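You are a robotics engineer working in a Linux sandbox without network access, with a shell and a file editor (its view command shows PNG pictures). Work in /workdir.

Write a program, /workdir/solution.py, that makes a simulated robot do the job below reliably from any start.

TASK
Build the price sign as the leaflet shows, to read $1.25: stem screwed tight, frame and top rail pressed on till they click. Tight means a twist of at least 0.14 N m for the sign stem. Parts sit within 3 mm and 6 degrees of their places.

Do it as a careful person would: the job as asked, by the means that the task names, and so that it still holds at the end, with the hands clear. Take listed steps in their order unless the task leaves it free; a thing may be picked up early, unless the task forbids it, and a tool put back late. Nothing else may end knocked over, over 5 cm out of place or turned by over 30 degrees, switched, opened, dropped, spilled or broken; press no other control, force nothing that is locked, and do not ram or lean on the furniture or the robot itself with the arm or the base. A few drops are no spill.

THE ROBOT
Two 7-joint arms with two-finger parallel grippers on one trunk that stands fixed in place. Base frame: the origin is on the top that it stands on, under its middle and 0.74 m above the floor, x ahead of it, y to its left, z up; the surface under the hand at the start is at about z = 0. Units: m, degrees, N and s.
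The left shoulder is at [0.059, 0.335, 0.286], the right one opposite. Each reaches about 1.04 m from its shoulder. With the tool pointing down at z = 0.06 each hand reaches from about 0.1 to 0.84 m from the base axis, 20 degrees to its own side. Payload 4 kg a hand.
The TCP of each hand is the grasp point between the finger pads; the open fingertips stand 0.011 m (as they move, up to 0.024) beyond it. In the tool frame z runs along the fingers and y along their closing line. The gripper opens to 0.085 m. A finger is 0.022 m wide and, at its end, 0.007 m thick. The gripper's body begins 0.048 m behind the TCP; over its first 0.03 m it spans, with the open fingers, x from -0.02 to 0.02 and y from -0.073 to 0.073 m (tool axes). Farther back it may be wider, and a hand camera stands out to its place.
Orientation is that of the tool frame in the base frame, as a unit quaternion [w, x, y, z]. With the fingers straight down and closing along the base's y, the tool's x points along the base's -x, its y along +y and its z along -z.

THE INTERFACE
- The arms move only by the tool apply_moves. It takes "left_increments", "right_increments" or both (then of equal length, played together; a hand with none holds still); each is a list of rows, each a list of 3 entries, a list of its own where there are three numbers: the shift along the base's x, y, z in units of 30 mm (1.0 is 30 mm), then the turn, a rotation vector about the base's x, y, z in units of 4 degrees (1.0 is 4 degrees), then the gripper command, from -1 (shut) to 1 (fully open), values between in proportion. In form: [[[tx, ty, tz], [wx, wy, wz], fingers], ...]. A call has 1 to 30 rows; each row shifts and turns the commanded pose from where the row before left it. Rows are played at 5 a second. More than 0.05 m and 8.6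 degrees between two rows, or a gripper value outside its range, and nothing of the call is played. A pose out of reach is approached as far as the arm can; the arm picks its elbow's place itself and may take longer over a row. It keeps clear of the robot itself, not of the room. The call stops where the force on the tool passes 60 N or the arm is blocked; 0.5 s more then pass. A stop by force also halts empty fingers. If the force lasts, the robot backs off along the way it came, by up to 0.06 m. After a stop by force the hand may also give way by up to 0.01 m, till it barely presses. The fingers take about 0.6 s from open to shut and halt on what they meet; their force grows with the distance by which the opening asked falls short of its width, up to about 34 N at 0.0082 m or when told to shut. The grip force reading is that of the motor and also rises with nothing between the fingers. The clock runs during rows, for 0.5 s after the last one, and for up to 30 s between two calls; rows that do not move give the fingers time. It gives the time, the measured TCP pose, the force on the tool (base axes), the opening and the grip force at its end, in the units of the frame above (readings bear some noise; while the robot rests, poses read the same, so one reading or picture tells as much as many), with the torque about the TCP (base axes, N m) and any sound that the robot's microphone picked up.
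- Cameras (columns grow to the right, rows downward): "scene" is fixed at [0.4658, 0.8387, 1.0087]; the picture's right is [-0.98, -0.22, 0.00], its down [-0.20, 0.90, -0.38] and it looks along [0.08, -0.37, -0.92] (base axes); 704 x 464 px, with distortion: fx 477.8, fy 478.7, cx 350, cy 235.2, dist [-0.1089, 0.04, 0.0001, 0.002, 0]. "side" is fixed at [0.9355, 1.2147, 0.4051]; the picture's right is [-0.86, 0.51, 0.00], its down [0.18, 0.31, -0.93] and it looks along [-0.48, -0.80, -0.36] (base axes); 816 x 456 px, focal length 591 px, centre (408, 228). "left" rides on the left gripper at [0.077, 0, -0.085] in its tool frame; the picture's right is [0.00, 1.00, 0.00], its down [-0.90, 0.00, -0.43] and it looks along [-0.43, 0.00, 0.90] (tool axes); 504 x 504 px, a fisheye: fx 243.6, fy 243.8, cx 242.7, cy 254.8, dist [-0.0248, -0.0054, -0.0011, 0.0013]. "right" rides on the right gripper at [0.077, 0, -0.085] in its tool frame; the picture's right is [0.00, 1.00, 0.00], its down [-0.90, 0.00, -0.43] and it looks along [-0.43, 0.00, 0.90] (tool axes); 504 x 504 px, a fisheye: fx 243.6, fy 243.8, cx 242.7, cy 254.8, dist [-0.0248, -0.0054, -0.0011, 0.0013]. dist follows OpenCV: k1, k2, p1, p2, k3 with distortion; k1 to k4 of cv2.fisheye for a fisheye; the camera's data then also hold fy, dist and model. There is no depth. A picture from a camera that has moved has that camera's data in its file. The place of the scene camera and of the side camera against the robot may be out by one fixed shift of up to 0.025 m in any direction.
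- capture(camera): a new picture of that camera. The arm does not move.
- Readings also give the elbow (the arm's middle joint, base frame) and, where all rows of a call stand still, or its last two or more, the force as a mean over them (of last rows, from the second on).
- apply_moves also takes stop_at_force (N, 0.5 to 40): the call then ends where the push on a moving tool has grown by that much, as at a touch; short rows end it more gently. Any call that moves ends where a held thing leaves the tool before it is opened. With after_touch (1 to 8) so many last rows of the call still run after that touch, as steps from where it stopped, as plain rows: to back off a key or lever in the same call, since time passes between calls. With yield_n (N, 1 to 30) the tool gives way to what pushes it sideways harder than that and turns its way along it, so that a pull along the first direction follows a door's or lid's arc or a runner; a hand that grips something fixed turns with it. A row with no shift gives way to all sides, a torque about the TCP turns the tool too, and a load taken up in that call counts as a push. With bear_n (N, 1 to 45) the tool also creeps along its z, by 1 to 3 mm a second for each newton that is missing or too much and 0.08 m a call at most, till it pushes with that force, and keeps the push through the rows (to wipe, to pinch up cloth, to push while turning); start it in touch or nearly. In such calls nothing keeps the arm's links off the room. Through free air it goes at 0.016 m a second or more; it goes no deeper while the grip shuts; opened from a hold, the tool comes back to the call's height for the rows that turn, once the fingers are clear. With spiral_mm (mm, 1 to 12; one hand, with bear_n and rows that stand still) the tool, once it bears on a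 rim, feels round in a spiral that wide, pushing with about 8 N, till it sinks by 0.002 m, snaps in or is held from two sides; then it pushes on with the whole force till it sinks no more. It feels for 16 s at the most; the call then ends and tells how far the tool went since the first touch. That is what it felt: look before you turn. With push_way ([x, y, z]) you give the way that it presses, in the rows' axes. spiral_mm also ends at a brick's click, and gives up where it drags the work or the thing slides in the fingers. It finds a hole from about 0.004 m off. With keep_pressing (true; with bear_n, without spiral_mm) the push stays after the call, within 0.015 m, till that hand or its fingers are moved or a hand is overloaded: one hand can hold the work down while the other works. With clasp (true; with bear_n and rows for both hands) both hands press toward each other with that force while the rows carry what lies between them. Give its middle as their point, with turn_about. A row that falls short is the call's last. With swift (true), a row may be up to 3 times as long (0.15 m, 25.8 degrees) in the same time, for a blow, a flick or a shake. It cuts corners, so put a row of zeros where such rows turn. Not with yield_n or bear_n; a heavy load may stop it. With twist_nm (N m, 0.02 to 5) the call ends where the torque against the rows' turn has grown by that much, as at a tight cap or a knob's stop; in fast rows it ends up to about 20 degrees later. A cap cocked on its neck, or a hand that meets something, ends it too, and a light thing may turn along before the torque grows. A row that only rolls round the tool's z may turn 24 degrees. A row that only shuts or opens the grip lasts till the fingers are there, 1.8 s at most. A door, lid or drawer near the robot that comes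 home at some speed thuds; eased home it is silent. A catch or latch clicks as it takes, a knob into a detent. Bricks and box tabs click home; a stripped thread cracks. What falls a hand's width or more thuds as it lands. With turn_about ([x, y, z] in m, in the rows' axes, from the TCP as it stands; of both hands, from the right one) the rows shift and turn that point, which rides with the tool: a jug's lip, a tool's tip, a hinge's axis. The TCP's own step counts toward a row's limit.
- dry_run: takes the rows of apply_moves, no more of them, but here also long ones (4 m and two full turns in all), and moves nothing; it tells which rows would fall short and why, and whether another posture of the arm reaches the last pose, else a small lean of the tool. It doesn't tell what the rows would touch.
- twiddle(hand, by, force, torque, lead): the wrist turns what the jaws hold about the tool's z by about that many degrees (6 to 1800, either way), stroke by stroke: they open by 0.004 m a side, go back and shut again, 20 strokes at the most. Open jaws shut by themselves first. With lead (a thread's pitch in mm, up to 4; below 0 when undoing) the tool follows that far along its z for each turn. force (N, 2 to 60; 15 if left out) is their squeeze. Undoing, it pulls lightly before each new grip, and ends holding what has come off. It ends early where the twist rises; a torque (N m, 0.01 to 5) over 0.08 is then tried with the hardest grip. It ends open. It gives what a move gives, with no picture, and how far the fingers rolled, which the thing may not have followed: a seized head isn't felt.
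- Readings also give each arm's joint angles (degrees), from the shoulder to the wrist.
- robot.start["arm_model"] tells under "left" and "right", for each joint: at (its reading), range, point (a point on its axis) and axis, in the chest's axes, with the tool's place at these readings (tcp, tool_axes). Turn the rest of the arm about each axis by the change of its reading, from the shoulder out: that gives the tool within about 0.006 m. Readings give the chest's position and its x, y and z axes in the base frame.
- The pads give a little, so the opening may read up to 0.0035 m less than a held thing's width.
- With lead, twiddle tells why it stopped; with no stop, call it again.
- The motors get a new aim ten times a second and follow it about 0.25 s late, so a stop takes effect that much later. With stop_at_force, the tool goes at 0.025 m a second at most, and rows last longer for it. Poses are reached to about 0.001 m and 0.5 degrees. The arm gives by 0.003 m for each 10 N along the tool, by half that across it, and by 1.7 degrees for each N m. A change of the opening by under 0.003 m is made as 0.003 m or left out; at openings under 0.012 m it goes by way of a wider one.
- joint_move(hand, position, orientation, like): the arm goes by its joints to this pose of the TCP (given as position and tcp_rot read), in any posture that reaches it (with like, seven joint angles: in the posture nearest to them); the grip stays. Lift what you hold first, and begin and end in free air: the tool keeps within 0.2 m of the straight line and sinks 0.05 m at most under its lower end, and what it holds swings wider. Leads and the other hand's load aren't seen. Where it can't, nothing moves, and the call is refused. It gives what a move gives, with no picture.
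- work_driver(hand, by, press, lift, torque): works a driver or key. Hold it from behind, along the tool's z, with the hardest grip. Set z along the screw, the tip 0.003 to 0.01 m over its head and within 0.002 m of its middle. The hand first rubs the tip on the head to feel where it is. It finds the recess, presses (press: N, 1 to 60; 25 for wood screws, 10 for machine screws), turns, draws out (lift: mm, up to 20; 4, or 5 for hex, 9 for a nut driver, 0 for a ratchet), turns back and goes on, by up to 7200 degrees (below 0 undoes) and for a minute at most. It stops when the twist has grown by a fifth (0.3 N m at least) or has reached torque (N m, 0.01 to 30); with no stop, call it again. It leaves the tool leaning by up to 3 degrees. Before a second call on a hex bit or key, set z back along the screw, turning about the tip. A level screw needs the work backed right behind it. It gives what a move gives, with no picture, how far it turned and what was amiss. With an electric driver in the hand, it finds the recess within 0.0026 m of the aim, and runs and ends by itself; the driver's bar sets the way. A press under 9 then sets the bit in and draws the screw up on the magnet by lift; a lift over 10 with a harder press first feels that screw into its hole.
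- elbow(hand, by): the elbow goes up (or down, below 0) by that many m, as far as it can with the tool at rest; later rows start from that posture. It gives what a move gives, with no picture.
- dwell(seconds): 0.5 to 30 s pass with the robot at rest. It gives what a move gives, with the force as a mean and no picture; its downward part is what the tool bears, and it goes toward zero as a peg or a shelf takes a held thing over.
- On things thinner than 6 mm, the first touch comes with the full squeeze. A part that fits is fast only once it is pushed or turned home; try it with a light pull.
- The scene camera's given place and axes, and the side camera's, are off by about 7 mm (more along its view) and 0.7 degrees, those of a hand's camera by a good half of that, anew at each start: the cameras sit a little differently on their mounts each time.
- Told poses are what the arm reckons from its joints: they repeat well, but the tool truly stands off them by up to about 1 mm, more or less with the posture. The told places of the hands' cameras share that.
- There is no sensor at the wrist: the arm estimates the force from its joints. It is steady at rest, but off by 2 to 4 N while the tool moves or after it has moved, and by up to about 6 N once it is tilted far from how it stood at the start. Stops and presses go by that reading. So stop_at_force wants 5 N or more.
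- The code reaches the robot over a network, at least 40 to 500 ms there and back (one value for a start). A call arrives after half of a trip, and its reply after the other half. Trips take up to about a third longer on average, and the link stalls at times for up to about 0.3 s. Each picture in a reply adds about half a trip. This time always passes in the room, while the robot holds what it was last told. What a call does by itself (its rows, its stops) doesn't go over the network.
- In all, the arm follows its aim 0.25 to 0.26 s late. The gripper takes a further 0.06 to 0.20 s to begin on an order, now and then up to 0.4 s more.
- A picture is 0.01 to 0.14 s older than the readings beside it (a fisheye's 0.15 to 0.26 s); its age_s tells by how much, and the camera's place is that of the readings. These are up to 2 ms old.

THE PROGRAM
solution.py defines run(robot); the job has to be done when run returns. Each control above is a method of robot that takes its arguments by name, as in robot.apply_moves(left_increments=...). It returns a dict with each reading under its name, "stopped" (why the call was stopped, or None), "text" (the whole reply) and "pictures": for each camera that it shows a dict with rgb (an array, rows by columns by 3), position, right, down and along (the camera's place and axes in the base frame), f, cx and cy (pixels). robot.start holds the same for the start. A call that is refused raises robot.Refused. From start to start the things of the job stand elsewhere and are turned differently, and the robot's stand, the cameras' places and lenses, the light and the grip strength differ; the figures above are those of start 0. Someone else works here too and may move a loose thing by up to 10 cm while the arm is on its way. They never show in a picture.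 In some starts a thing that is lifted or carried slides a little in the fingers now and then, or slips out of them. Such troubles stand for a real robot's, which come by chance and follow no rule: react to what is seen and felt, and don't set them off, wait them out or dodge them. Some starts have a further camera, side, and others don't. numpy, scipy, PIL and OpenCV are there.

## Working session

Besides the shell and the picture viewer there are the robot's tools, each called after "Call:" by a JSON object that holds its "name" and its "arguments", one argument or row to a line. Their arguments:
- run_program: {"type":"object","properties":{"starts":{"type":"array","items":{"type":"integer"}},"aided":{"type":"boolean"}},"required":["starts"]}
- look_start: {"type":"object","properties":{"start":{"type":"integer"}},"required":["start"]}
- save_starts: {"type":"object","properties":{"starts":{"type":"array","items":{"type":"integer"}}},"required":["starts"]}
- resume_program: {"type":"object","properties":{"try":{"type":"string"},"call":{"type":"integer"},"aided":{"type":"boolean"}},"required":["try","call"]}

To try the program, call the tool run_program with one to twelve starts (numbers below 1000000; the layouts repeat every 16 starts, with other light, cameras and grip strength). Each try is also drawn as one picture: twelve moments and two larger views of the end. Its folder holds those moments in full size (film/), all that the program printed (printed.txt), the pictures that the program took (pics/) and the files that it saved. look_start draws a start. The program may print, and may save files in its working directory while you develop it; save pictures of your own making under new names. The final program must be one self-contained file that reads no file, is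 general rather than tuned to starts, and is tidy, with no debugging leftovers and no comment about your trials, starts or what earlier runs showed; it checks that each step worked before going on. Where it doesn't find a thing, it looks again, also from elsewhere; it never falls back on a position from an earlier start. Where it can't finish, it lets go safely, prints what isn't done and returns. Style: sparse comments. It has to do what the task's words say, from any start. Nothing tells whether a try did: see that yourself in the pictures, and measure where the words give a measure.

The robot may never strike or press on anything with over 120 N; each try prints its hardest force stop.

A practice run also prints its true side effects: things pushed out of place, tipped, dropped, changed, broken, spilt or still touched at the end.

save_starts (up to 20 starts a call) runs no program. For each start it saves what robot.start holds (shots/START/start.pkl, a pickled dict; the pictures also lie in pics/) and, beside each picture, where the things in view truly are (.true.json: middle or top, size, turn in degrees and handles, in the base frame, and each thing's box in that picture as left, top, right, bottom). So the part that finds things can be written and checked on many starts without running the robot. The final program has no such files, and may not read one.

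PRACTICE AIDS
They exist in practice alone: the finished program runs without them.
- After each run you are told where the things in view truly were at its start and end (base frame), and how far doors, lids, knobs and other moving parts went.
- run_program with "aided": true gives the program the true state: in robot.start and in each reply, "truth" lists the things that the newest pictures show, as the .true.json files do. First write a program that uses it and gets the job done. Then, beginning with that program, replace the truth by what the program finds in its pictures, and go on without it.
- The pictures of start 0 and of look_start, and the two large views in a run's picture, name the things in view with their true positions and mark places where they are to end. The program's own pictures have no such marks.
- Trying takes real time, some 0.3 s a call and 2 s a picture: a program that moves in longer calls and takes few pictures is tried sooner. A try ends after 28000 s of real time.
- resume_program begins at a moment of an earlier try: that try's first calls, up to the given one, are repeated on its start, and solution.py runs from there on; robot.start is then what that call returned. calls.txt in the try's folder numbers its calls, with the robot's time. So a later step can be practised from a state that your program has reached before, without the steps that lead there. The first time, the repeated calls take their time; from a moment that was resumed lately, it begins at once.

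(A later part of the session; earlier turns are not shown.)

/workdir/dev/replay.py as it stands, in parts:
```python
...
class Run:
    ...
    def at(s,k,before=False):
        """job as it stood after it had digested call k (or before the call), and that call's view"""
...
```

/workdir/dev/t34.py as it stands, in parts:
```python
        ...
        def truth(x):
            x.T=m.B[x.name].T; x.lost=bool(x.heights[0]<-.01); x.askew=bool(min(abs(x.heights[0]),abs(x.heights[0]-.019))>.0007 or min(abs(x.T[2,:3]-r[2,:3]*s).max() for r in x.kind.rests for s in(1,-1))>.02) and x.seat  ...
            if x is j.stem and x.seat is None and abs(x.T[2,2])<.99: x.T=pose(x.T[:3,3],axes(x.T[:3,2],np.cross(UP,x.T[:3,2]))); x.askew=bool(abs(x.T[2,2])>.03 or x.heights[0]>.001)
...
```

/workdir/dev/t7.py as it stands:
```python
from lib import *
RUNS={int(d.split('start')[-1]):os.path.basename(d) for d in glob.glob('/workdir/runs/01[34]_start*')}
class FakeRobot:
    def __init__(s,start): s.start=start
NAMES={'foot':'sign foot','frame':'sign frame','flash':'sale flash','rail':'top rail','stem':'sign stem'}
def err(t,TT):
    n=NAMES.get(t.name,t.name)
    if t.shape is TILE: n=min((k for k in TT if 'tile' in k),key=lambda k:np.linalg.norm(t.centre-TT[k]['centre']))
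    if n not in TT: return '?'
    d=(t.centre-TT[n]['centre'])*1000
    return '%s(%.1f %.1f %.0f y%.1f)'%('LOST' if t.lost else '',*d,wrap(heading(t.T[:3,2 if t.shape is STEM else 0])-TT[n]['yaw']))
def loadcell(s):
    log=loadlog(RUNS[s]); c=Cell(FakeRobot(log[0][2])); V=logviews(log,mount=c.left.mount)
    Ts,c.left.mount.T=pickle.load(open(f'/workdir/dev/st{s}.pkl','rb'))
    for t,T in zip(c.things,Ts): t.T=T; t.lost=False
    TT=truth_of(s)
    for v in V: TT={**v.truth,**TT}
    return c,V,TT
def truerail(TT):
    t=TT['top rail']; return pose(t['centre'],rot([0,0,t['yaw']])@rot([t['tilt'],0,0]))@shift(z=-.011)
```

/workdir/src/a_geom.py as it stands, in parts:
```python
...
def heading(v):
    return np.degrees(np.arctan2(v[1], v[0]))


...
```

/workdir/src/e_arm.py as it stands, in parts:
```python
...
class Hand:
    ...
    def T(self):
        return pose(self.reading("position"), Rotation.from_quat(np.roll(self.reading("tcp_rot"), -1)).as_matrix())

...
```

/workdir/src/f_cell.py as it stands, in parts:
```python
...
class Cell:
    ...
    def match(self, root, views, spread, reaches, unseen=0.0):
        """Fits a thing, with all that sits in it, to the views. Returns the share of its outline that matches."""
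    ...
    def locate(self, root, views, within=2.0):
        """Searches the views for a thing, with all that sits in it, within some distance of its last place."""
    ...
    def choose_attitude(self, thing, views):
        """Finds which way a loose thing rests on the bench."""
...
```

View /workdir/dev/m.png

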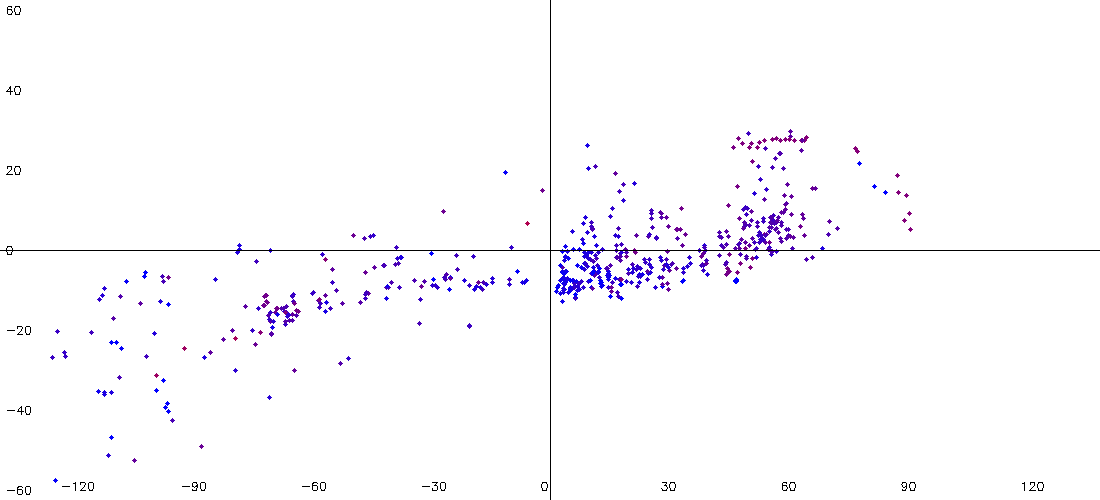

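```bash
cd /workdir/dev; export OMP_NUM_THREADS=1; grep -v candidate ../runs/023_start20/notes.txt | grep -B7 -A5 "missed the rail" | cut -c1-130; grep -v candidate ../runs/023_start11/notes.txt | grep -B4 -A5 "in the way" | cut -c1-130; cat > t45.py <<'E'
from replay import *
import re,time
np.set_printoptions(suppress=True,linewidth=200,precision=1)
NM={'stem':'sign stem','rail':'top rail'}
for run in sys.argv[1:]:
    R=None
    for l in open(f'/workdir/runs/{run}/notes.txt'):
        m=re.match(r'#(\d+) attitude (\w+):',l)
        if not m or m[2] not in NM: continue
        R=R or Run(run); k=int(m[1]); ks=[i for i in range(k,0,-1) if R.log[i][0]=='capture'][:2][::-1]
        views=[R.at(i)[1] for i in ks]; tr=views[-1].truth.get(NM[m[2]]) or views[0].truth.get(NM[m[2]]); out=f'{run} {k} {m[2]}'
        if not tr: continue
        for mode in 'attitude','locate','both':
            j,_=R.at(k,True); t=getattr(j,m[2])
            for v in views: v.mount=j.left.mount
            if mode!='locate': j.choose_attitude(t,views)
            if mode!='attitude': j.locate(t,views,t.shape.radius+0.12)
            lost=t.lost; s=j.match(t,views[-1:],3,(8,5,3,2),1.0)
            ax=t.T[:3,2 if t is j.stem else 0]
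            out+=f' | {mode} {"LOST" if lost else ""} {s:.2f} {(t.centre-tr["centre"])*1e3} {heading(ax):.0f}'
        print(out,flush=True)
E
(python t45.py $(ls ../runs | grep -E "^02[01]") > /tmp/o1 2>&1 &  python t45.py $(ls ../runs | grep -E "^023") > /tmp/o2 2>&1; wait); cat /tmp/o1 /tmp/o2
```

```text
#256 lift rail: 0.00 0.00 65.00 ERR 0.9 -1.3 0.0 y0.3
#257 TROUBLE foot: the rail slipped out of the fingers ERR 1.1 -1.0 0.0 y49.5
#267 located rail: 1.46 ERR 1.9 0.3 4.4 y-0.1
#277 located rail: 1.57 ERR 1.6 -0.6 0.0 y-0.1
#277 read rail: rail 0.79 0.77 0.73 ERR 1.6 -0.6 0.0 y-0.1
#280 follow rail: 1.00 -0.07 0.00 0.63 0.00 -0.07 0.00 ERR 1.0 -0.5 0.0 y-0.2
#283 grip rail: 0.00 0.76 1.05 0.53 -0.24 -0.24 0.03
#285 TROUBLE foot: the fingers missed the rail ERR 1.0 -0.8 0.0 y49.8
#295 located rail: 1.48 ERR 1.5 -0.8 0.0 y-0.3
#304 located rail: 1.62 ERR 1.2 -1.0 -0.0 y-0.2
#304 read rail: rail 0.80 0.77 0.67 ERR 1.2 -1.0 -0.0 y-0.2
#307 follow rail: 1.00 -0.09 0.00 0.83 0.00 0.04 -0.00 ERR 0.4 -0.9 -0.0 y-0.2
#310 grip rail: 22.00 -0.18 0.48 0.04 0.02 -0.09 0.24
#253 attitude rail: 0.97 0.97 0.69 ERR -3.8 2.2 3.0 y-0.3
#253 follow rail: 0.99 -0.01 0.00 -0.01 0.00 0.00 0.00 ERR -0.1 -0.1 0.0 y-0.5
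#253 read rail: rail 0.85 0.85 0.35 ERR -0.1 -0.1 0.0 y-0.5
#256 follow rail: 1.00 -0.66 0.00 0.25 0.00 -0.04 0.00 ERR 0.6 0.2 0.0 y-0.5
#260 TROUBLE foot: something is in the way of the fingers at the rail ERR 0.8 0.1 0.0 y-46.8
#264 attitude rail: 0.55 0.56 0.30 ERR -78.2 -7.4 3.0 y0.1
#264 follow rail: 0.55 -0.90 0.00 0.05 -0.00 -0.05 0.00 ERR -72.1 -7.5 0.0 y-0.1
#264 located rail: 0.69 ERR -73.0 -7.5 0.0 y-0.1
#264 TROUBLE foot: the rail is not where it was seen ERR 0.8 0.1 0.0 y-46.8
#275 located rail: 1.38 ERR 0.1 -0.6 3.0 y-0.0
   attitude stem 0.62 0.44 0.17 0.15
   candidate stem False 0.68 0.64
   candidate stem False 0.66 0.52
   candidate stem False 0.68 0.64
   candidate stem False 0.68 0.52
   candidate stem False 0.54 0.50
   candidate stem False 0.54 0.45
   candidate stem False 0.44 0.25
   candidate stem False 0.48 0.26
   located stem 1.36
   attitude stem 0.62 0.44 0.17 0.15
   candidate stem False 0.65 0.62
   candidate stem False 0.65 0.52
   candidate stem False 0.67 0.62
   candidate stem False 0.67 0.52
   candidate stem False 0.56 0.50
   candidate stem False 0.56 0.44
   candidate stem False 0.49 0.30
   candidate stem False 0.48 0.26
   located stem 1.33
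020_start1 17 stem | attitude  0.64 [-0.6 -0.3  0. ] 74 | locate  0.63 [-0.6 -0.3  0. ] 74 | both  0.64 [-0.7 -0.3  0. ] 74
   attitude stem 0.56 0.44 0.21 0.17
   candidate stem False 0.64 0.56
   candidate stem False 0.64 0.44
   candidate stem False 0.65 0.56
   candidate stem False 0.65 0.44
   candidate stem False 0.54 0.43
   candidate stem False 0.54 0.40
   candidate stem False 0.49 0.28
   candidate stem False 0.49 0.21
   located stem 1.24
   attitude stem 0.56 0.44 0.21 0.17
   candidate stem False 0.62 0.56
   candidate stem False 0.62 0.44
   candidate stem False 0.65 0.55
   candidate stem False 0.65 0.44
   candidate stem False 0.56 0.43
   candidate stem False 0.56 0.40
   candidate stem False 0.48 0.23
   candidate stem False 0.48 0.23
   located stem 1.24
020_start1 38 stem | attitude  0.73 [-1.3  0.1  0. ] 120 | locate  0.73 [-1.3  0.1  0. ] 120 | both  0.73 [-1.3  0.1  0. ] 120
   attitude rail 0.96 0.96 0.44
   candidate rail False 0.51 0.44
   candidate rail False 0.55 0.44
   candidate rail False 0.60 0.45
   candidate rail False 0.60 0.45
   candidate rail False 0.59 0.96
   candidate rail False 0.59 0.96
   candidate rail False 0.55 0.75
   candidate rail False 0.55 0.75
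   located rail 1.59
   attitude rail 0.96 0.96 0.44
   candidate rail False 0.56 0.96
   candidate rail False 0.56 0.96
   candidate rail False 0.59 0.44
   candidate rail False 0.59 0.44
   candidate rail False 0.58 0.96
   candidate rail False 0.58 0.96
   candidate rail False 0.55 0.75
   candidate rail False 0.55 0.75
   located rail 1.58
020_start1 241 rail | attitude  1.00 [-0.5 -0.7  0. ] 24 | locate  1.00 [-0.5 -0.7  0. ] 24 | both  1.00 [-0.5 -0.7  0. ] 24
   attitude stem 0.52 0.75 0.21 0.18
   candidate stem False 0.58 0.52
   candidate stem False 0.65 0.76
   candidate stem False 0.65 0.76
   candidate stem False 0.65 0.53
   candidate stem False 0.52 0.27
   candidate stem False 0.52 0.33
   candidate stem False 0.51 0.45
   candidate stem False 0.51 0.35
   located stem 1.37
   attitude stem 0.52 0.75 0.21 0.18
   candidate stem False 0.64 0.77
   candidate stem False 0.64 0.53
   candidate stem False 0.65 0.76
   candidate stem False 0.65 0.53
   candidate stem False 0.48 0.29
   candidate stem False 0.48 0.24
   candidate stem False 0.51 0.45
   candidate stem False 0.47 0.35
   located stem 1.45
020_start2 19 stem | attitude  0.79 [0.8 0.9 0. ] -117 | locate  0.79 [0.8 0.9 0. ] -117 | both  0.79 [0.8 0.9 0. ] -117
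   attitude stem 0.61 0.84 0.20 0.20
   candidate stem False 0.59 0.60
   candidate stem False 0.64 0.84
   candidate stem False 0.67 0.84
   candidate stem False 0.67 0.61
   candidate stem False 0.53 0.63
   candidate stem False 0.53 0.51
   candidate stem False 0.50 0.43
   candidate stem False 0.50 0.36
   located stem 1.47
   attitude stem 0.61 0.84 0.20 0.20
   candidate stem False 0.66 0.83
   candidate stem False 0.66 0.60
   candidate stem False 0.66 0.84
   candidate stem False 0.66 0.61
   candidate stem False 0.54 0.62
   candidate stem False 0.53 0.51
   candidate stem False 0.40 0.10
   candidate stem False 0.40 0.14
   located stem 1.54
020_start4 22 stem | attitude  0.86 [ 1.3 -0.1  0. ] -79 | locate  0.86 [ 1.3 -0.1  0. ] -79 | both  0.86 [ 1.3 -0.1  0. ] -79
   attitude rail 0.95 0.95 0.42
   candidate rail False 0.55 0.42
   candidate rail False 0.57 0.42
   candidate rail False 0.64 0.95
   candidate rail False 0.64 0.95
   candidate rail False 0.62 0.42
   candidate rail False 0.62 0.42
   candidate rail False 0.63 0.95
   candidate rail False 0.60 0.95
   located rail 1.63
   attitude rail 0.95 0.95 0.42
   candidate rail False 0.63 0.95
   candidate rail False 0.63 0.95
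   candidate rail False 0.64 0.95
   candidate rail False 0.64 0.95
   candidate rail False 0.62 0.42
   candidate rail False 0.62 0.42
   candidate rail False 0.60 0.36
   candidate rail False 0.60 0.36
   located rail 1.64
020_start4 222 rail | attitude  1.00 [ 0.8 -0.1  0. ] 88 | locate  1.00 [ 0.8 -0.1  0. ] 88 | both  1.00 [ 0.8 -0.1  0. ] 88
   attitude stem 0.76 0.51 0.22 0.19
   candidate stem False 0.66 0.75
   candidate stem False 0.66 0.50
   candidate stem False 0.66 0.76
   candidate stem False 0.66 0.51
   candidate stem False 0.55 0.54
   candidate stem False 0.55 0.44
   candidate stem False 0.50 0.36
   candidate stem False 0.50 0.25
   located stem 1.46
   attitude stem 0.76 0.51 0.22 0.19
   candidate stem False 0.65 0.76
   candidate stem False 0.65 0.51
   candidate stem False 0.67 0.76
   candidate stem False 0.67 0.51
   candidate stem False 0.55 0.53
   candidate stem False 0.55 0.43
   candidate stem False 0.51 0.36
   candidate stem False 0.51 0.27
   located stem 1.47
020_start6 17 stem | attitude  0.88 [-0.2 -0.1  0. ] -6 | locate  0.88 [-0.2 -0.1  0. ] -6 | both  0.88 [-0.2 -0.1  0. ] -6
   attitude rail 0.86 0.86 0.48
   candidate rail False 0.57 0.86
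   candidate rail False 0.58 0.86
   candidate rail False 0.61 0.48
   candidate rail False 0.61 0.48
   candidate rail False 0.61 0.86
   candidate rail False 0.61 0.86
   candidate rail False 0.60 0.67
   candidate rail False 0.60 0.66
   located rail 1.51
   attitude rail 0.86 0.86 0.48
   candidate rail False 0.58 0.86
   candidate rail False 0.58 0.86
   candidate rail False 0.62 0.47
   candidate rail False 0.62 0.47
   candidate rail False 0.60 0.86
   candidate rail False 0.60 0.86
   candidate rail False 0.60 0.67
   candidate rail False 0.60 0.67
   located rail 1.50
020_start6 323 rail | attitude  0.75 [ 0.2 -0.   0. ] 58 | locate  0.75 [ 0.2 -0.   0. ] 58 | both  0.75 [ 0.2 -0.   0. ] 58
   attitude stem 0.83 0.59 0.22 0.28
   candidate stem False 0.48 0.84
   candidate stem False 0.48 0.58
   candidate stem False 0.50 0.84
   candidate stem False 0.50 0.58
   candidate stem False 0.43 0.22
   candidate stem False 0.43 0.33
   candidate stem False 0.48 0.84
   candidate stem False 0.43 0.35
   located stem 1.38
   attitude stem 0.83 0.59 0.22 0.28
   candidate stem False 0.48 0.84
   candidate stem False 0.48 0.58
   candidate stem False 0.50 0.83
   candidate stem False 0.50 0.58
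   candidate stem False 0.44 0.23
   candidate stem False 0.44 0.33
   candidate stem False 0.48 0.84
   candidate stem False 0.41 0.34
   located stem 1.37
020_start7 17 stem | attitude  0.89 [0.4 0.3 0. ] 146 | locate  0.89 [0.4 0.3 0. ] 146 | both  0.89 [0.4 0.3 0. ] 146
   attitude stem 0.78 0.61 0.23 0.20
   candidate stem False 0.67 0.77
   candidate stem False 0.67 0.61
   candidate stem False 0.68 0.78
   candidate stem False 0.68 0.61
   candidate stem False 0.56 0.65
   candidate stem False 0.56 0.50
   candidate stem False 0.43 0.16
   candidate stem False 0.43 0.15
   located stem 1.50
   attitude stem 0.78 0.61 0.23 0.20
   candidate stem False 0.67 0.78
   candidate stem False 0.67 0.61
   candidate stem False 0.68 0.78
   candidate stem False 0.68 0.61
   candidate stem False 0.56 0.65
   candidate stem False 0.55 0.51
   candidate stem False 0.43 0.15
   candidate stem False 0.43 0.16
   located stem 1.50
020_start7 38 stem | attitude  0.82 [0.5 0.6 0. ] 143 | locate  0.82 [0.5 0.6 0. ] 143 | both  0.82 [0.5 0.6 0. ] 143
   attitude rail 0.98 0.98 0.71
   candidate rail False 0.47 0.98
   candidate rail False 0.46 0.98
   candidate rail False 0.52 0.61
   candidate rail False 0.52 0.61
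   candidate rail False 0.51 0.82
   candidate rail False 0.51 0.82
   candidate rail False 0.50 0.73
   candidate rail False 0.50 0.73
   located rail 1.48
   attitude rail 0.98 0.98 0.71
   candidate rail False 0.47 0.98
   candidate rail False 0.47 0.98
   candidate rail False 0.51 0.71
   candidate rail False 0.51 0.71
   candidate rail False 0.50 0.98
   candidate rail False 0.50 0.98
   candidate rail False 0.50 0.73
   candidate rail False 0.50 0.73
   located rail 1.52
020_start7 240 rail | attitude  1.00 [-0.9  1.1  0. ] 15 | locate  1.00 [-0.9  1.1 -0. ] 15 | both  1.00 [-0.9  1.1  0. ] 15
   attitude rail 0.96 0.96 0.46
   candidate rail False 0.58 0.96
   candidate rail False 0.63 0.96
   candidate rail False 0.65 0.96
   candidate rail False 0.65 0.96
   candidate rail False 0.64 0.46
   candidate rail False 0.64 0.46
   candidate rail False 0.63 0.96
   candidate rail False 0.62 0.96
   located rail 1.66
   attitude rail 0.96 0.96 0.46
   candidate rail False 0.58 0.96
   candidate rail False 0.63 0.96
   candidate rail False 0.66 0.96
   candidate rail False 0.66 0.96
   candidate rail False 0.63 0.46
   candidate rail False 0.63 0.46
   candidate rail False 0.63 0.96
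   candidate rail False 0.63 0.96
   located rail 1.66
020_start7 258 rail | attitude  1.00 [-0.1  0.   0. ] -105 | locate  1.00 [-0.1  0.   0. ] -105 | both  1.00 [-0.1  0.   0. ] -105
   attitude stem 0.79 0.62 0.28 0.20
   candidate stem False 0.61 0.78
   candidate stem False 0.61 0.62
   candidate stem False 0.62 0.78
   candidate stem False 0.62 0.62
   candidate stem False 0.53 0.57
   candidate stem False 0.53 0.42
   candidate stem False 0.39 0.16
   candidate stem False 0.39 0.18
   located stem 1.44
   attitude stem 0.79 0.62 0.28 0.20
   candidate stem False 0.61 0.78
   candidate stem False 0.61 0.62
   candidate stem False 0.62 0.78
   candidate stem False 0.62 0.62
   candidate stem False 0.53 0.57
   candidate stem False 0.53 0.43
   candidate stem False 0.49 0.40
   candidate stem False 0.49 0.40
   located stem 1.44
020_start9 17 stem | attitude  0.83 [-0.5  0.   0. ] -13 | locate  0.83 [-0.5  0.   0. ] -13 | both  0.83 [-0.5  0.   0. ] -13
   attitude rail 0.98 0.98 0.59
   candidate rail False 0.47 0.98
   candidate rail False 0.47 0.98
   candidate rail False 0.50 0.98
   candidate rail False 0.50 0.98
   candidate rail False 0.49 0.38
   candidate rail False 0.49 0.38
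   candidate rail False 0.49 0.76
   candidate rail False 0.49 0.76
   located rail 1.51
   attitude rail 0.98 0.98 0.59
   candidate rail False 0.46 0.98
   candidate rail False 0.46 0.98
   candidate rail False 0.50 0.98
   candidate rail False 0.50 0.98
   candidate rail False 0.50 0.76
   candidate rail False 0.50 0.76
   candidate rail False 0.49 0.38
   candidate rail False 0.49 0.39
   located rail 1.52
020_start9 220 rail | attitude  1.00 [ 0.6 -0.1  0. ] 14 | locate  1.00 [ 0.6 -0.1  0. ] 14 | both  1.00 [ 0.6 -0.1  0. ] 14
   attitude stem 0.72 0.55 0.21 0.19
   candidate stem False 0.60 0.72
   candidate stem False 0.61 0.54
   candidate stem False 0.65 0.73
   candidate stem False 0.65 0.54
   candidate stem False 0.54 0.62
   candidate stem False 0.54 0.52
   candidate stem False 0.50 0.25
   candidate stem False 0.50 0.31
   located stem 1.42
   attitude stem 0.72 0.55 0.21 0.19
   candidate stem False 0.59 0.72
   candidate stem False 0.61 0.54
   candidate stem False 0.65 0.73
   candidate stem False 0.65 0.54
   candidate stem False 0.55 0.62
   candidate stem False 0.55 0.51
   candidate stem False 0.49 0.25
   candidate stem False 0.49 0.26
   located stem 1.42
021_start10 19 stem | attitude  0.72 [ 1.1 -2.   0. ] 90 | locate  0.72 [ 1.1 -2.   0. ] 90 | both  0.72 [ 1.1 -2.   0. ] 90
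   attitude rail 0.98 0.98 0.69
   candidate rail False 0.58 0.68
   candidate rail False 0.61 0.68
   candidate rail False 0.66 0.98
   candidate rail False 0.66 0.98
   candidate rail False 0.65 0.69
   candidate rail False 0.65 0.69
   candidate rail False 0.62 0.46
   candidate rail False 0.62 0.46
   located rail 1.68
   attitude rail 0.98 0.98 0.69
   candidate rail False 0.64 0.98
   candidate rail False 0.64 0.98
   candidate rail False 0.65 0.98
   candidate rail False 0.65 0.98
   candidate rail False 0.63 0.69
   candidate rail False 0.63 0.68
   candidate rail False 0.60 0.40
   candidate rail False 0.60 0.40
   located rail 1.67
021_start10 221 rail | attitude  1.00 [ 1.6 -0.9  0. ] 71 | locate  1.00 [ 1.6 -0.9 -0. ] 71 | both  1.00 [ 1.6 -0.9  0. ] 71
   attitude stem 0.68 0.57 0.29 0.28
   candidate stem False 0.65 0.68
   candidate stem False 0.65 0.57
   candidate stem False 0.65 0.68
   candidate stem False 0.65 0.57
   candidate stem False 0.52 0.46
   candidate stem False 0.52 0.37
   candidate stem False 0.48 0.33
   candidate stem False 0.47 0.33
   located stem 1.38
   attitude stem 0.68 0.57 0.29 0.28
   candidate stem False 0.65 0.68
   candidate stem False 0.65 0.57
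   candidate stem False 0.65 0.67
   candidate stem False 0.65 0.57
   candidate stem False 0.50 0.33
   candidate stem False 0.50 0.39
   candidate stem False 0.50 0.46
   candidate stem False 0.48 0.38
   located stem 1.36
021_start11 17 stem | attitude  0.66 [1.1 0.8 0. ] -109 | locate  0.67 [1.1 0.8 0. ] -109 | both  0.67 [1.1 0.8 0. ] -109
   attitude stem 0.78 0.62 0.27 0.19
   candidate stem False 0.46 0.78
   candidate stem False 0.44 0.62
   candidate stem False 0.50 0.63
   candidate stem False 0.50 0.77
   candidate stem False 0.43 0.56
   candidate stem False 0.43 0.46
   candidate stem False 0.35 0.40
   candidate stem False 0.32 0.23
< truncated lines 390-1301 >
...tem False 0.42 0.20
   candidate stem False 0.42 0.21
   located stem 1.34
023_start21 45 stem | attitude  0.79 [-0.2  0.3  0. ] -112 | locate  0.79 [-0.2  0.3  0. ] -112 | both  0.79 [-0.1  0.3  0. ] -112
   attitude rail 0.82 0.82 0.46
   candidate rail False 0.49 0.46
   candidate rail False 0.55 0.46
   candidate rail False 0.61 0.82
   candidate rail False 0.61 0.82
   candidate rail False 0.60 0.49
   candidate rail False 0.60 0.49
   candidate rail False 0.57 0.45
   candidate rail False 0.57 0.45
   located rail 1.47
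   attitude rail 0.82 0.82 0.46
   candidate rail False 0.58 0.82
   candidate rail False 0.58 0.82
   candidate rail False 0.61 0.46
   candidate rail False 0.61 0.46
   candidate rail False 0.60 0.82
   candidate rail False 0.60 0.82
   candidate rail False 0.56 0.42
   candidate rail False 0.56 0.42
   located rail 1.46
023_start21 272 rail | attitude  0.67 [ 1.2 -0.   0. ] 72 | locate  0.67 [ 1.2 -0.   0. ] 72 | both  0.68 [ 1.2 -0.   0. ] 72
   attitude stem 0.77 0.57 0.23 0.13
   candidate stem False 0.65 0.78
   candidate stem False 0.65 0.56
   candidate stem False 0.65 0.78
   candidate stem False 0.65 0.57
   candidate stem False 0.54 0.55
   candidate stem False 0.54 0.45
   candidate stem False 0.50 0.37
   candidate stem False 0.50 0.26
   located stem 1.47
   attitude stem 0.77 0.57 0.23 0.13
   candidate stem False 0.65 0.78
   candidate stem False 0.65 0.57
   candidate stem False 0.66 0.78
   candidate stem False 0.66 0.57
   candidate stem False 0.54 0.55
   candidate stem False 0.54 0.45
   candidate stem False 0.49 0.38
   candidate stem False 0.48 0.33
   located stem 1.47
023_start22 20 stem | attitude  0.85 [ 0.1 -0.8  0. ] -5 | locate  0.85 [ 0.1 -0.8  0. ] -5 | both  0.85 [ 0.1 -0.8  0. ] -5
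   attitude rail 0.93 0.93 0.43
   candidate rail False 0.50 0.43
   candidate rail False 0.53 0.43
   candidate rail False 0.59 0.94
   candidate rail False 0.59 0.94
   candidate rail False 0.57 0.42
   candidate rail False 0.57 0.42
   candidate rail False 0.56 0.42
   candidate rail False 0.56 0.42
   located rail 1.57
   attitude rail 0.93 0.93 0.43
   candidate rail False 0.54 0.94
   candidate rail False 0.54 0.93
   candidate rail False 0.60 0.94
   candidate rail False 0.60 0.94
   candidate rail False 0.57 0.41
   candidate rail False 0.57 0.41
   candidate rail False 0.56 0.76
   candidate rail False 0.56 0.76
   located rail 1.57
023_start22 261 rail | attitude  1.00 [ 0.1 -0.7  0. ] 58 | locate  1.00 [ 0.1 -0.7  0. ] 58 | both  1.00 [ 0.1 -0.7  0. ] 58
   attitude stem 0.62 0.48 0.35 0.21
   candidate stem False 0.49 0.62
   candidate stem False 0.48 0.50
   candidate stem False 0.52 0.61
   candidate stem False 0.52 0.49
   candidate stem False 0.46 0.31
   candidate stem False 0.46 0.33
   candidate stem False 0.39 0.12
   candidate stem False 0.39 0.06
   located stem 1.17
   attitude stem 0.62 0.48 0.35 0.21
   candidate stem False 0.49 0.62
   candidate stem False 0.49 0.50
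   candidate stem False 0.52 0.62
   candidate stem False 0.52 0.49
   candidate stem False 0.44 0.31
   candidate stem False 0.44 0.21
   candidate stem False 0.38 0.11
   candidate stem False 0.38 0.06
   located stem 1.18
023_start23 21 stem | attitude  0.56 [ 1.  -0.7  0. ] 146 | locate  0.56 [ 1.  -0.7  0. ] 146 | both  0.56 [ 1.  -0.7  0. ] 146
   attitude rail 0.98 0.98 0.71
   candidate rail False 0.33 0.71
   candidate rail False 0.33 0.71
   candidate rail False 0.44 0.72
   candidate rail False 0.44 0.72
   candidate rail False 0.43 0.60
   candidate rail False 0.43 0.60
   candidate rail False 0.43 0.81
   candidate rail False 0.43 0.81
   located rail 1.27
   attitude rail 0.98 0.98 0.71
   candidate rail False 0.37 0.98
   candidate rail False 0.37 0.98
   candidate rail False 0.44 0.75
   candidate rail False 0.44 0.75
   candidate rail False 0.43 0.61
   candidate rail False 0.43 0.61
   candidate rail False 0.42 0.68
   candidate rail False 0.42 0.68
   located rail 1.39
023_start23 248 rail | attitude  1.00 [-0.2  0.1  0. ] 15 | locate  0.85 [17.1  4.6 -0. ] 15 | both  1.00 [-0.2  0.1  0. ] 15
   attitude rail 0.98 0.98 0.51
   candidate rail False 0.49 0.98
   candidate rail False 0.57 0.98
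   candidate rail False 0.57 0.98
   candidate rail False 0.57 0.98
   candidate rail False 0.56 0.56
   candidate rail False 0.56 0.55
   candidate rail False 0.52 0.39
   candidate rail False 0.52 0.39
   located rail 1.59
   attitude rail 0.98 0.98 0.51
   candidate rail False 0.49 0.98
   candidate rail False 0.53 0.98
   candidate rail False 0.57 0.98
   candidate rail False 0.57 0.98
   candidate rail False 0.55 0.57
   candidate rail False 0.55 0.58
   candidate rail False 0.53 0.98
   candidate rail False 0.53 0.98
   located rail 1.59
023_start23 266 rail | attitude  1.00 [ 0.6 -0.4  0. ] -105 | locate  1.00 [ 0.6 -0.4  0. ] -105 | both  1.00 [ 0.6 -0.4  0. ] -105
   attitude stem 0.75 0.57 0.30 0.18
   candidate stem False 0.66 0.75
   candidate stem False 0.66 0.57
   candidate stem False 0.68 0.75
   candidate stem False 0.68 0.57
   candidate stem False 0.56 0.57
   candidate stem False 0.55 0.44
   candidate stem False 0.39 0.13
   candidate stem False 0.39 0.18
   located stem 1.47
   attitude stem 0.75 0.57 0.30 0.18
   candidate stem False 0.67 0.75
   candidate stem False 0.67 0.57
   candidate stem False 0.67 0.75
   candidate stem False 0.67 0.57
   candidate stem False 0.56 0.57
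   candidate stem False 0.55 0.44
   candidate stem False 0.49 0.39
   candidate stem False 0.49 0.22
   located stem 1.47
023_start25 20 stem | attitude  0.86 [ 0.2 -0.6  0. ] -13 | locate  0.86 [ 0.2 -0.6  0. ] -13 | both  0.86 [ 0.2 -0.6  0. ] -13
   attitude rail 0.97 0.97 0.67
   candidate rail False 0.47 0.97
   candidate rail False 0.46 0.97
   candidate rail False 0.50 0.38
   candidate rail False 0.50 0.38
   candidate rail False 0.50 0.97
   candidate rail False 0.50 0.97
   candidate rail False 0.49 0.74
   candidate rail False 0.49 0.74
   located rail 1.51
   attitude rail 0.97 0.97 0.67
   candidate rail False 0.47 0.97
   candidate rail False 0.47 0.97
   candidate rail False 0.50 0.38
   candidate rail False 0.50 0.38
   candidate rail False 0.49 0.97
   candidate rail False 0.49 0.97
   candidate rail False 0.49 0.73
   candidate rail False 0.49 0.73
   located rail 1.51
023_start25 247 rail | attitude  1.00 [ 0.8 -0.7  0. ] 14 | locate  1.00 [ 0.8 -0.7  0. ] 14 | both  1.00 [ 0.8 -0.7  0. ] 14
   attitude stem 0.56 0.34 0.18 0.30
   candidate stem False 0.61 0.56
   candidate stem False 0.61 0.50
   candidate stem False 0.64 0.56
   candidate stem False 0.64 0.50
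   candidate stem False 0.53 0.46
   candidate stem False 0.52 0.36
   candidate stem False 0.46 0.31
   candidate stem False 0.46 0.24
   located stem 1.25
   attitude stem 0.56 0.34 0.18 0.30
   candidate stem False 0.60 0.56
   candidate stem False 0.61 0.50
   candidate stem False 0.65 0.56
   candidate stem False 0.65 0.50
   candidate stem False 0.53 0.46
   candidate stem False 0.53 0.36
   candidate stem False 0.49 0.24
   candidate stem False 0.49 0.16
   located stem 1.25
023_start26 22 stem | attitude  0.48 [ 0.3 -1.7  0. ] 90 | locate  0.48 [ 0.3 -1.7  0. ] 90 | both  0.48 [ 0.3 -1.7  0. ] 90
   attitude rail 0.92 0.92 0.45
   candidate rail False 0.49 0.45
   candidate rail False 0.49 0.45
   candidate rail False 0.59 0.45
   candidate rail False 0.59 0.45
   candidate rail False 0.59 0.92
   candidate rail False 0.59 0.92
   candidate rail False 0.54 0.40
   candidate rail False 0.54 0.40
   located rail 1.55
   attitude rail 0.92 0.92 0.45
   candidate rail False 0.57 0.92
   candidate rail False 0.57 0.92
   candidate rail False 0.59 0.91
   candidate rail False 0.59 0.91
   candidate rail False 0.57 0.44
   candidate rail False 0.57 0.45
   candidate rail False 0.57 0.93
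   candidate rail False 0.54 0.93
   located rail 1.54
023_start26 261 rail | attitude  0.93 [ 0.3 -0.4  0. ] 71 | locate  0.93 [ 0.3 -0.4  0. ] 71 | both  0.93 [ 0.3 -0.4  0. ] 71
   attitude stem 0.39 0.57 0.24 0.14
   candidate stem False 0.48 0.40
   candidate stem False 0.55 0.58
   candidate stem False 0.57 0.58
   candidate stem False 0.57 0.39
   candidate stem False 0.46 0.22
   candidate stem False 0.46 0.26
   candidate stem False 0.42 0.40
   candidate stem False 0.42 0.33
   located stem 1.12
   attitude stem 0.39 0.57 0.24 0.14
   candidate stem False 0.55 0.59
   candidate stem False 0.55 0.41
   candidate stem False 0.58 0.59
   candidate stem False 0.58 0.38
   candidate stem False 0.46 0.24
   candidate stem False 0.46 0.27
   candidate stem False 0.43 0.41
   candidate stem False 0.43 0.33
   located stem 1.21
023_start27 20 stem | attitude  0.68 [1.1 0.  0. ] -109 | locate  0.68 [1.1 0.  0. ] -109 | both  0.68 [1.1 0.  0. ] -109
   attitude rail 0.96 0.96 0.41
   candidate rail False 0.45 0.41
   candidate rail False 0.46 0.41
   candidate rail False 0.54 0.76
   candidate rail False 0.54 0.76
   candidate rail False 0.53 0.40
   candidate rail False 0.53 0.40
   candidate rail False 0.53 0.96
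   candidate rail False 0.53 0.96
   located rail 1.53
   attitude rail 0.96 0.96 0.41
   candidate rail False 0.50 0.96
   candidate rail False 0.50 0.96
   candidate rail False 0.53 0.74
   candidate rail False 0.53 0.74
   candidate rail False 0.52 0.41
   candidate rail False 0.52 0.41
   candidate rail False 0.51 0.81
   candidate rail False 0.51 0.81
   located rail 1.49
023_start27 250 rail | attitude  0.98 [ 0.6 -0.6  0. ] 7 | locate  0.98 [ 0.6 -0.6  0. ] 7 | both  0.99 [ 0.6 -0.6  0. ] 7
   attitude rail 0.92 0.92 0.37
   candidate rail False 0.47 0.92
   candidate rail False 0.45 0.92
   candidate rail False 0.52 0.80
   candidate rail False 0.52 0.80
   candidate rail False 0.49 0.30
   candidate rail False 0.49 0.30
   candidate rail False 0.49 0.37
   candidate rail False 0.49 0.37
   located rail 1.43
   attitude rail 0.92 0.92 0.37
   candidate rail False 0.46 0.92
   candidate rail False 0.46 0.92
   candidate rail False 0.52 0.81
   candidate rail False 0.52 0.80
   candidate rail False 0.51 0.30
   candidate rail False 0.51 0.30
   candidate rail False 0.50 0.74
   candidate rail False 0.50 0.74
   located rail 1.42
023_start27 271 rail | attitude  0.97 [1.  0.1 0. ] 105 | locate  0.97 [1.  0.1 0. ] 105 | both  0.97 [1.  0.1 0. ] 105
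   attitude stem 0.76 0.62 0.18 0.20
   candidate stem False 0.66 0.75
   candidate stem False 0.66 0.62
   candidate stem False 0.66 0.76
   candidate stem False 0.66 0.61
   candidate stem False 0.56 0.57
   candidate stem False 0.56 0.51
   candidate stem False 0.50 0.41
   candidate stem False 0.49 0.28
   located stem 1.46
   attitude stem 0.76 0.62 0.18 0.20
   candidate stem False 0.65 0.76
   candidate stem False 0.65 0.62
   candidate stem False 0.66 0.76
   candidate stem False 0.66 0.61
   candidate stem False 0.54 0.56
   candidate stem False 0.54 0.51
   candidate stem False 0.51 0.41
   candidate stem False 0.51 0.34
   located stem 1.45
023_start28 21 stem | attitude  0.76 [0.1 0.6 0. ] 40 | locate  0.76 [0.1 0.6 0. ] 40 | both  0.76 [0.1 0.6 0. ] 40
   attitude rail 0.95 0.95 0.44
   candidate rail False 0.42 0.95
   candidate rail False 0.41 0.95
   candidate rail False 0.48 0.76
   candidate rail False 0.48 0.77
   candidate rail False 0.47 0.45
   candidate rail False 0.47 0.45
   candidate rail False 0.47 0.29
   candidate rail False 0.47 0.29
   located rail 1.41
   attitude rail 0.95 0.95 0.44
   candidate rail False 0.42 0.95
   candidate rail False 0.42 0.95
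   candidate rail False 0.48 0.76
   candidate rail False 0.48 0.76
   candidate rail False 0.47 0.47
   candidate rail False 0.47 0.47
   candidate rail False 0.47 0.95
   candidate rail False 0.47 0.95
   located rail 1.46
023_start28 242 rail | attitude  1.00 [-0.4  0.6  0. ] 25 | locate  1.00 [-0.4  0.6  0. ] 25 | both  1.00 [-0.4  0.6  0. ] 25
   attitude rail 0.93 0.93 0.40
   candidate rail False 0.55 0.93
   candidate rail False 0.55 0.93
   candidate rail False 0.59 0.93
   candidate rail False 0.59 0.93
   candidate rail False 0.59 0.41
   candidate rail False 0.59 0.41
   candidate rail False 0.57 0.78
   candidate rail False 0.57 0.78
   located rail 1.56
   attitude rail 0.93 0.93 0.40
   candidate rail False 0.55 0.93
   candidate rail False 0.55 0.93
   candidate rail False 0.59 0.40
   candidate rail False 0.59 0.40
   candidate rail False 0.58 0.93
   candidate rail False 0.58 0.93
   candidate rail False 0.55 0.42
   candidate rail False 0.55 0.42
   located rail 1.55
023_start28 260 rail | attitude  0.94 [0.5 0.4 0. ] 75 | locate  0.94 [0.5 0.4 0. ] 75 | both  0.94 [0.5 0.4 0. ] 75
   attitude stem 0.42 0.58 0.28 0.17
   candidate stem False 0.59 0.42
   candidate stem False 0.65 0.58
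   candidate stem False 0.65 0.58
   candidate stem False 0.65 0.42
   candidate stem False 0.52 0.39
   candidate stem False 0.52 0.31
   candidate stem False 0.48 0.26
   candidate stem False 0.48 0.28
   located stem 1.20
   attitude stem 0.42 0.58 0.28 0.17
   candidate stem False 0.64 0.58
   candidate stem False 0.64 0.42
   candidate stem False 0.65 0.58
   candidate stem False 0.65 0.42
   candidate stem False 0.53 0.39
   candidate stem False 0.53 0.30
   candidate stem False 0.46 0.25
   candidate stem False 0.46 0.21
   located stem 1.27
023_start29 20 stem | attitude  0.68 [0.3 1.1 0. ] -134 | locate  0.68 [0.3 1.1 0. ] -134 | both  0.68 [0.3 1.1 0. ] -134
   attitude rail 0.98 0.98 0.70
   candidate rail False 0.49 0.98
   candidate rail False 0.49 0.98
   candidate rail False 0.52 0.67
   candidate rail False 0.52 0.67
   candidate rail False 0.50 0.74
   candidate rail False 0.50 0.74
   candidate rail False 0.50 0.98
   candidate rail False 0.50 0.98
   located rail 1.52
   attitude rail 0.98 0.98 0.70
   candidate rail False 0.49 0.98
   candidate rail False 0.49 0.98
   candidate rail False 0.51 0.67
   candidate rail False 0.51 0.67
   candidate rail False 0.51 0.77
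   candidate rail False 0.51 0.76
   candidate rail False 0.50 0.98
   candidate rail False 0.50 0.98
   located rail 1.52
023_start29 307 rail | attitude  1.00 [0.8 0.8 0. ] 21 | locate  1.00 [0.8 0.8 0. ] 21 | both  1.00 [0.8 0.8 0. ] 21
   attitude rail 0.90 0.90 0.60
   candidate rail False 0.61 0.90
   candidate rail False 0.61 0.90
   candidate rail False 0.63 0.90
   candidate rail False 0.63 0.90
   candidate rail False 0.63 0.90
   candidate rail False 0.63 0.90
   candidate rail False 0.62 0.60
   candidate rail False 0.62 0.60
   located rail 1.57
   attitude rail 0.90 0.90 0.60
   candidate rail False 0.61 0.90
   candidate rail False 0.61 0.90
   candidate rail False 0.64 0.60
   candidate rail False 0.64 0.60
   candidate rail False 0.63 0.90
   candidate rail False 0.63 0.90
   candidate rail False 0.62 0.90
   candidate rail False 0.62 0.90
   located rail 1.57
023_start29 328 rail | attitude  1.00 [0.7 0.4 0. ] 60 | locate  1.00 [0.7 0.4 0. ] 60 | both  1.00 [0.7 0.4 0. ] 60
```

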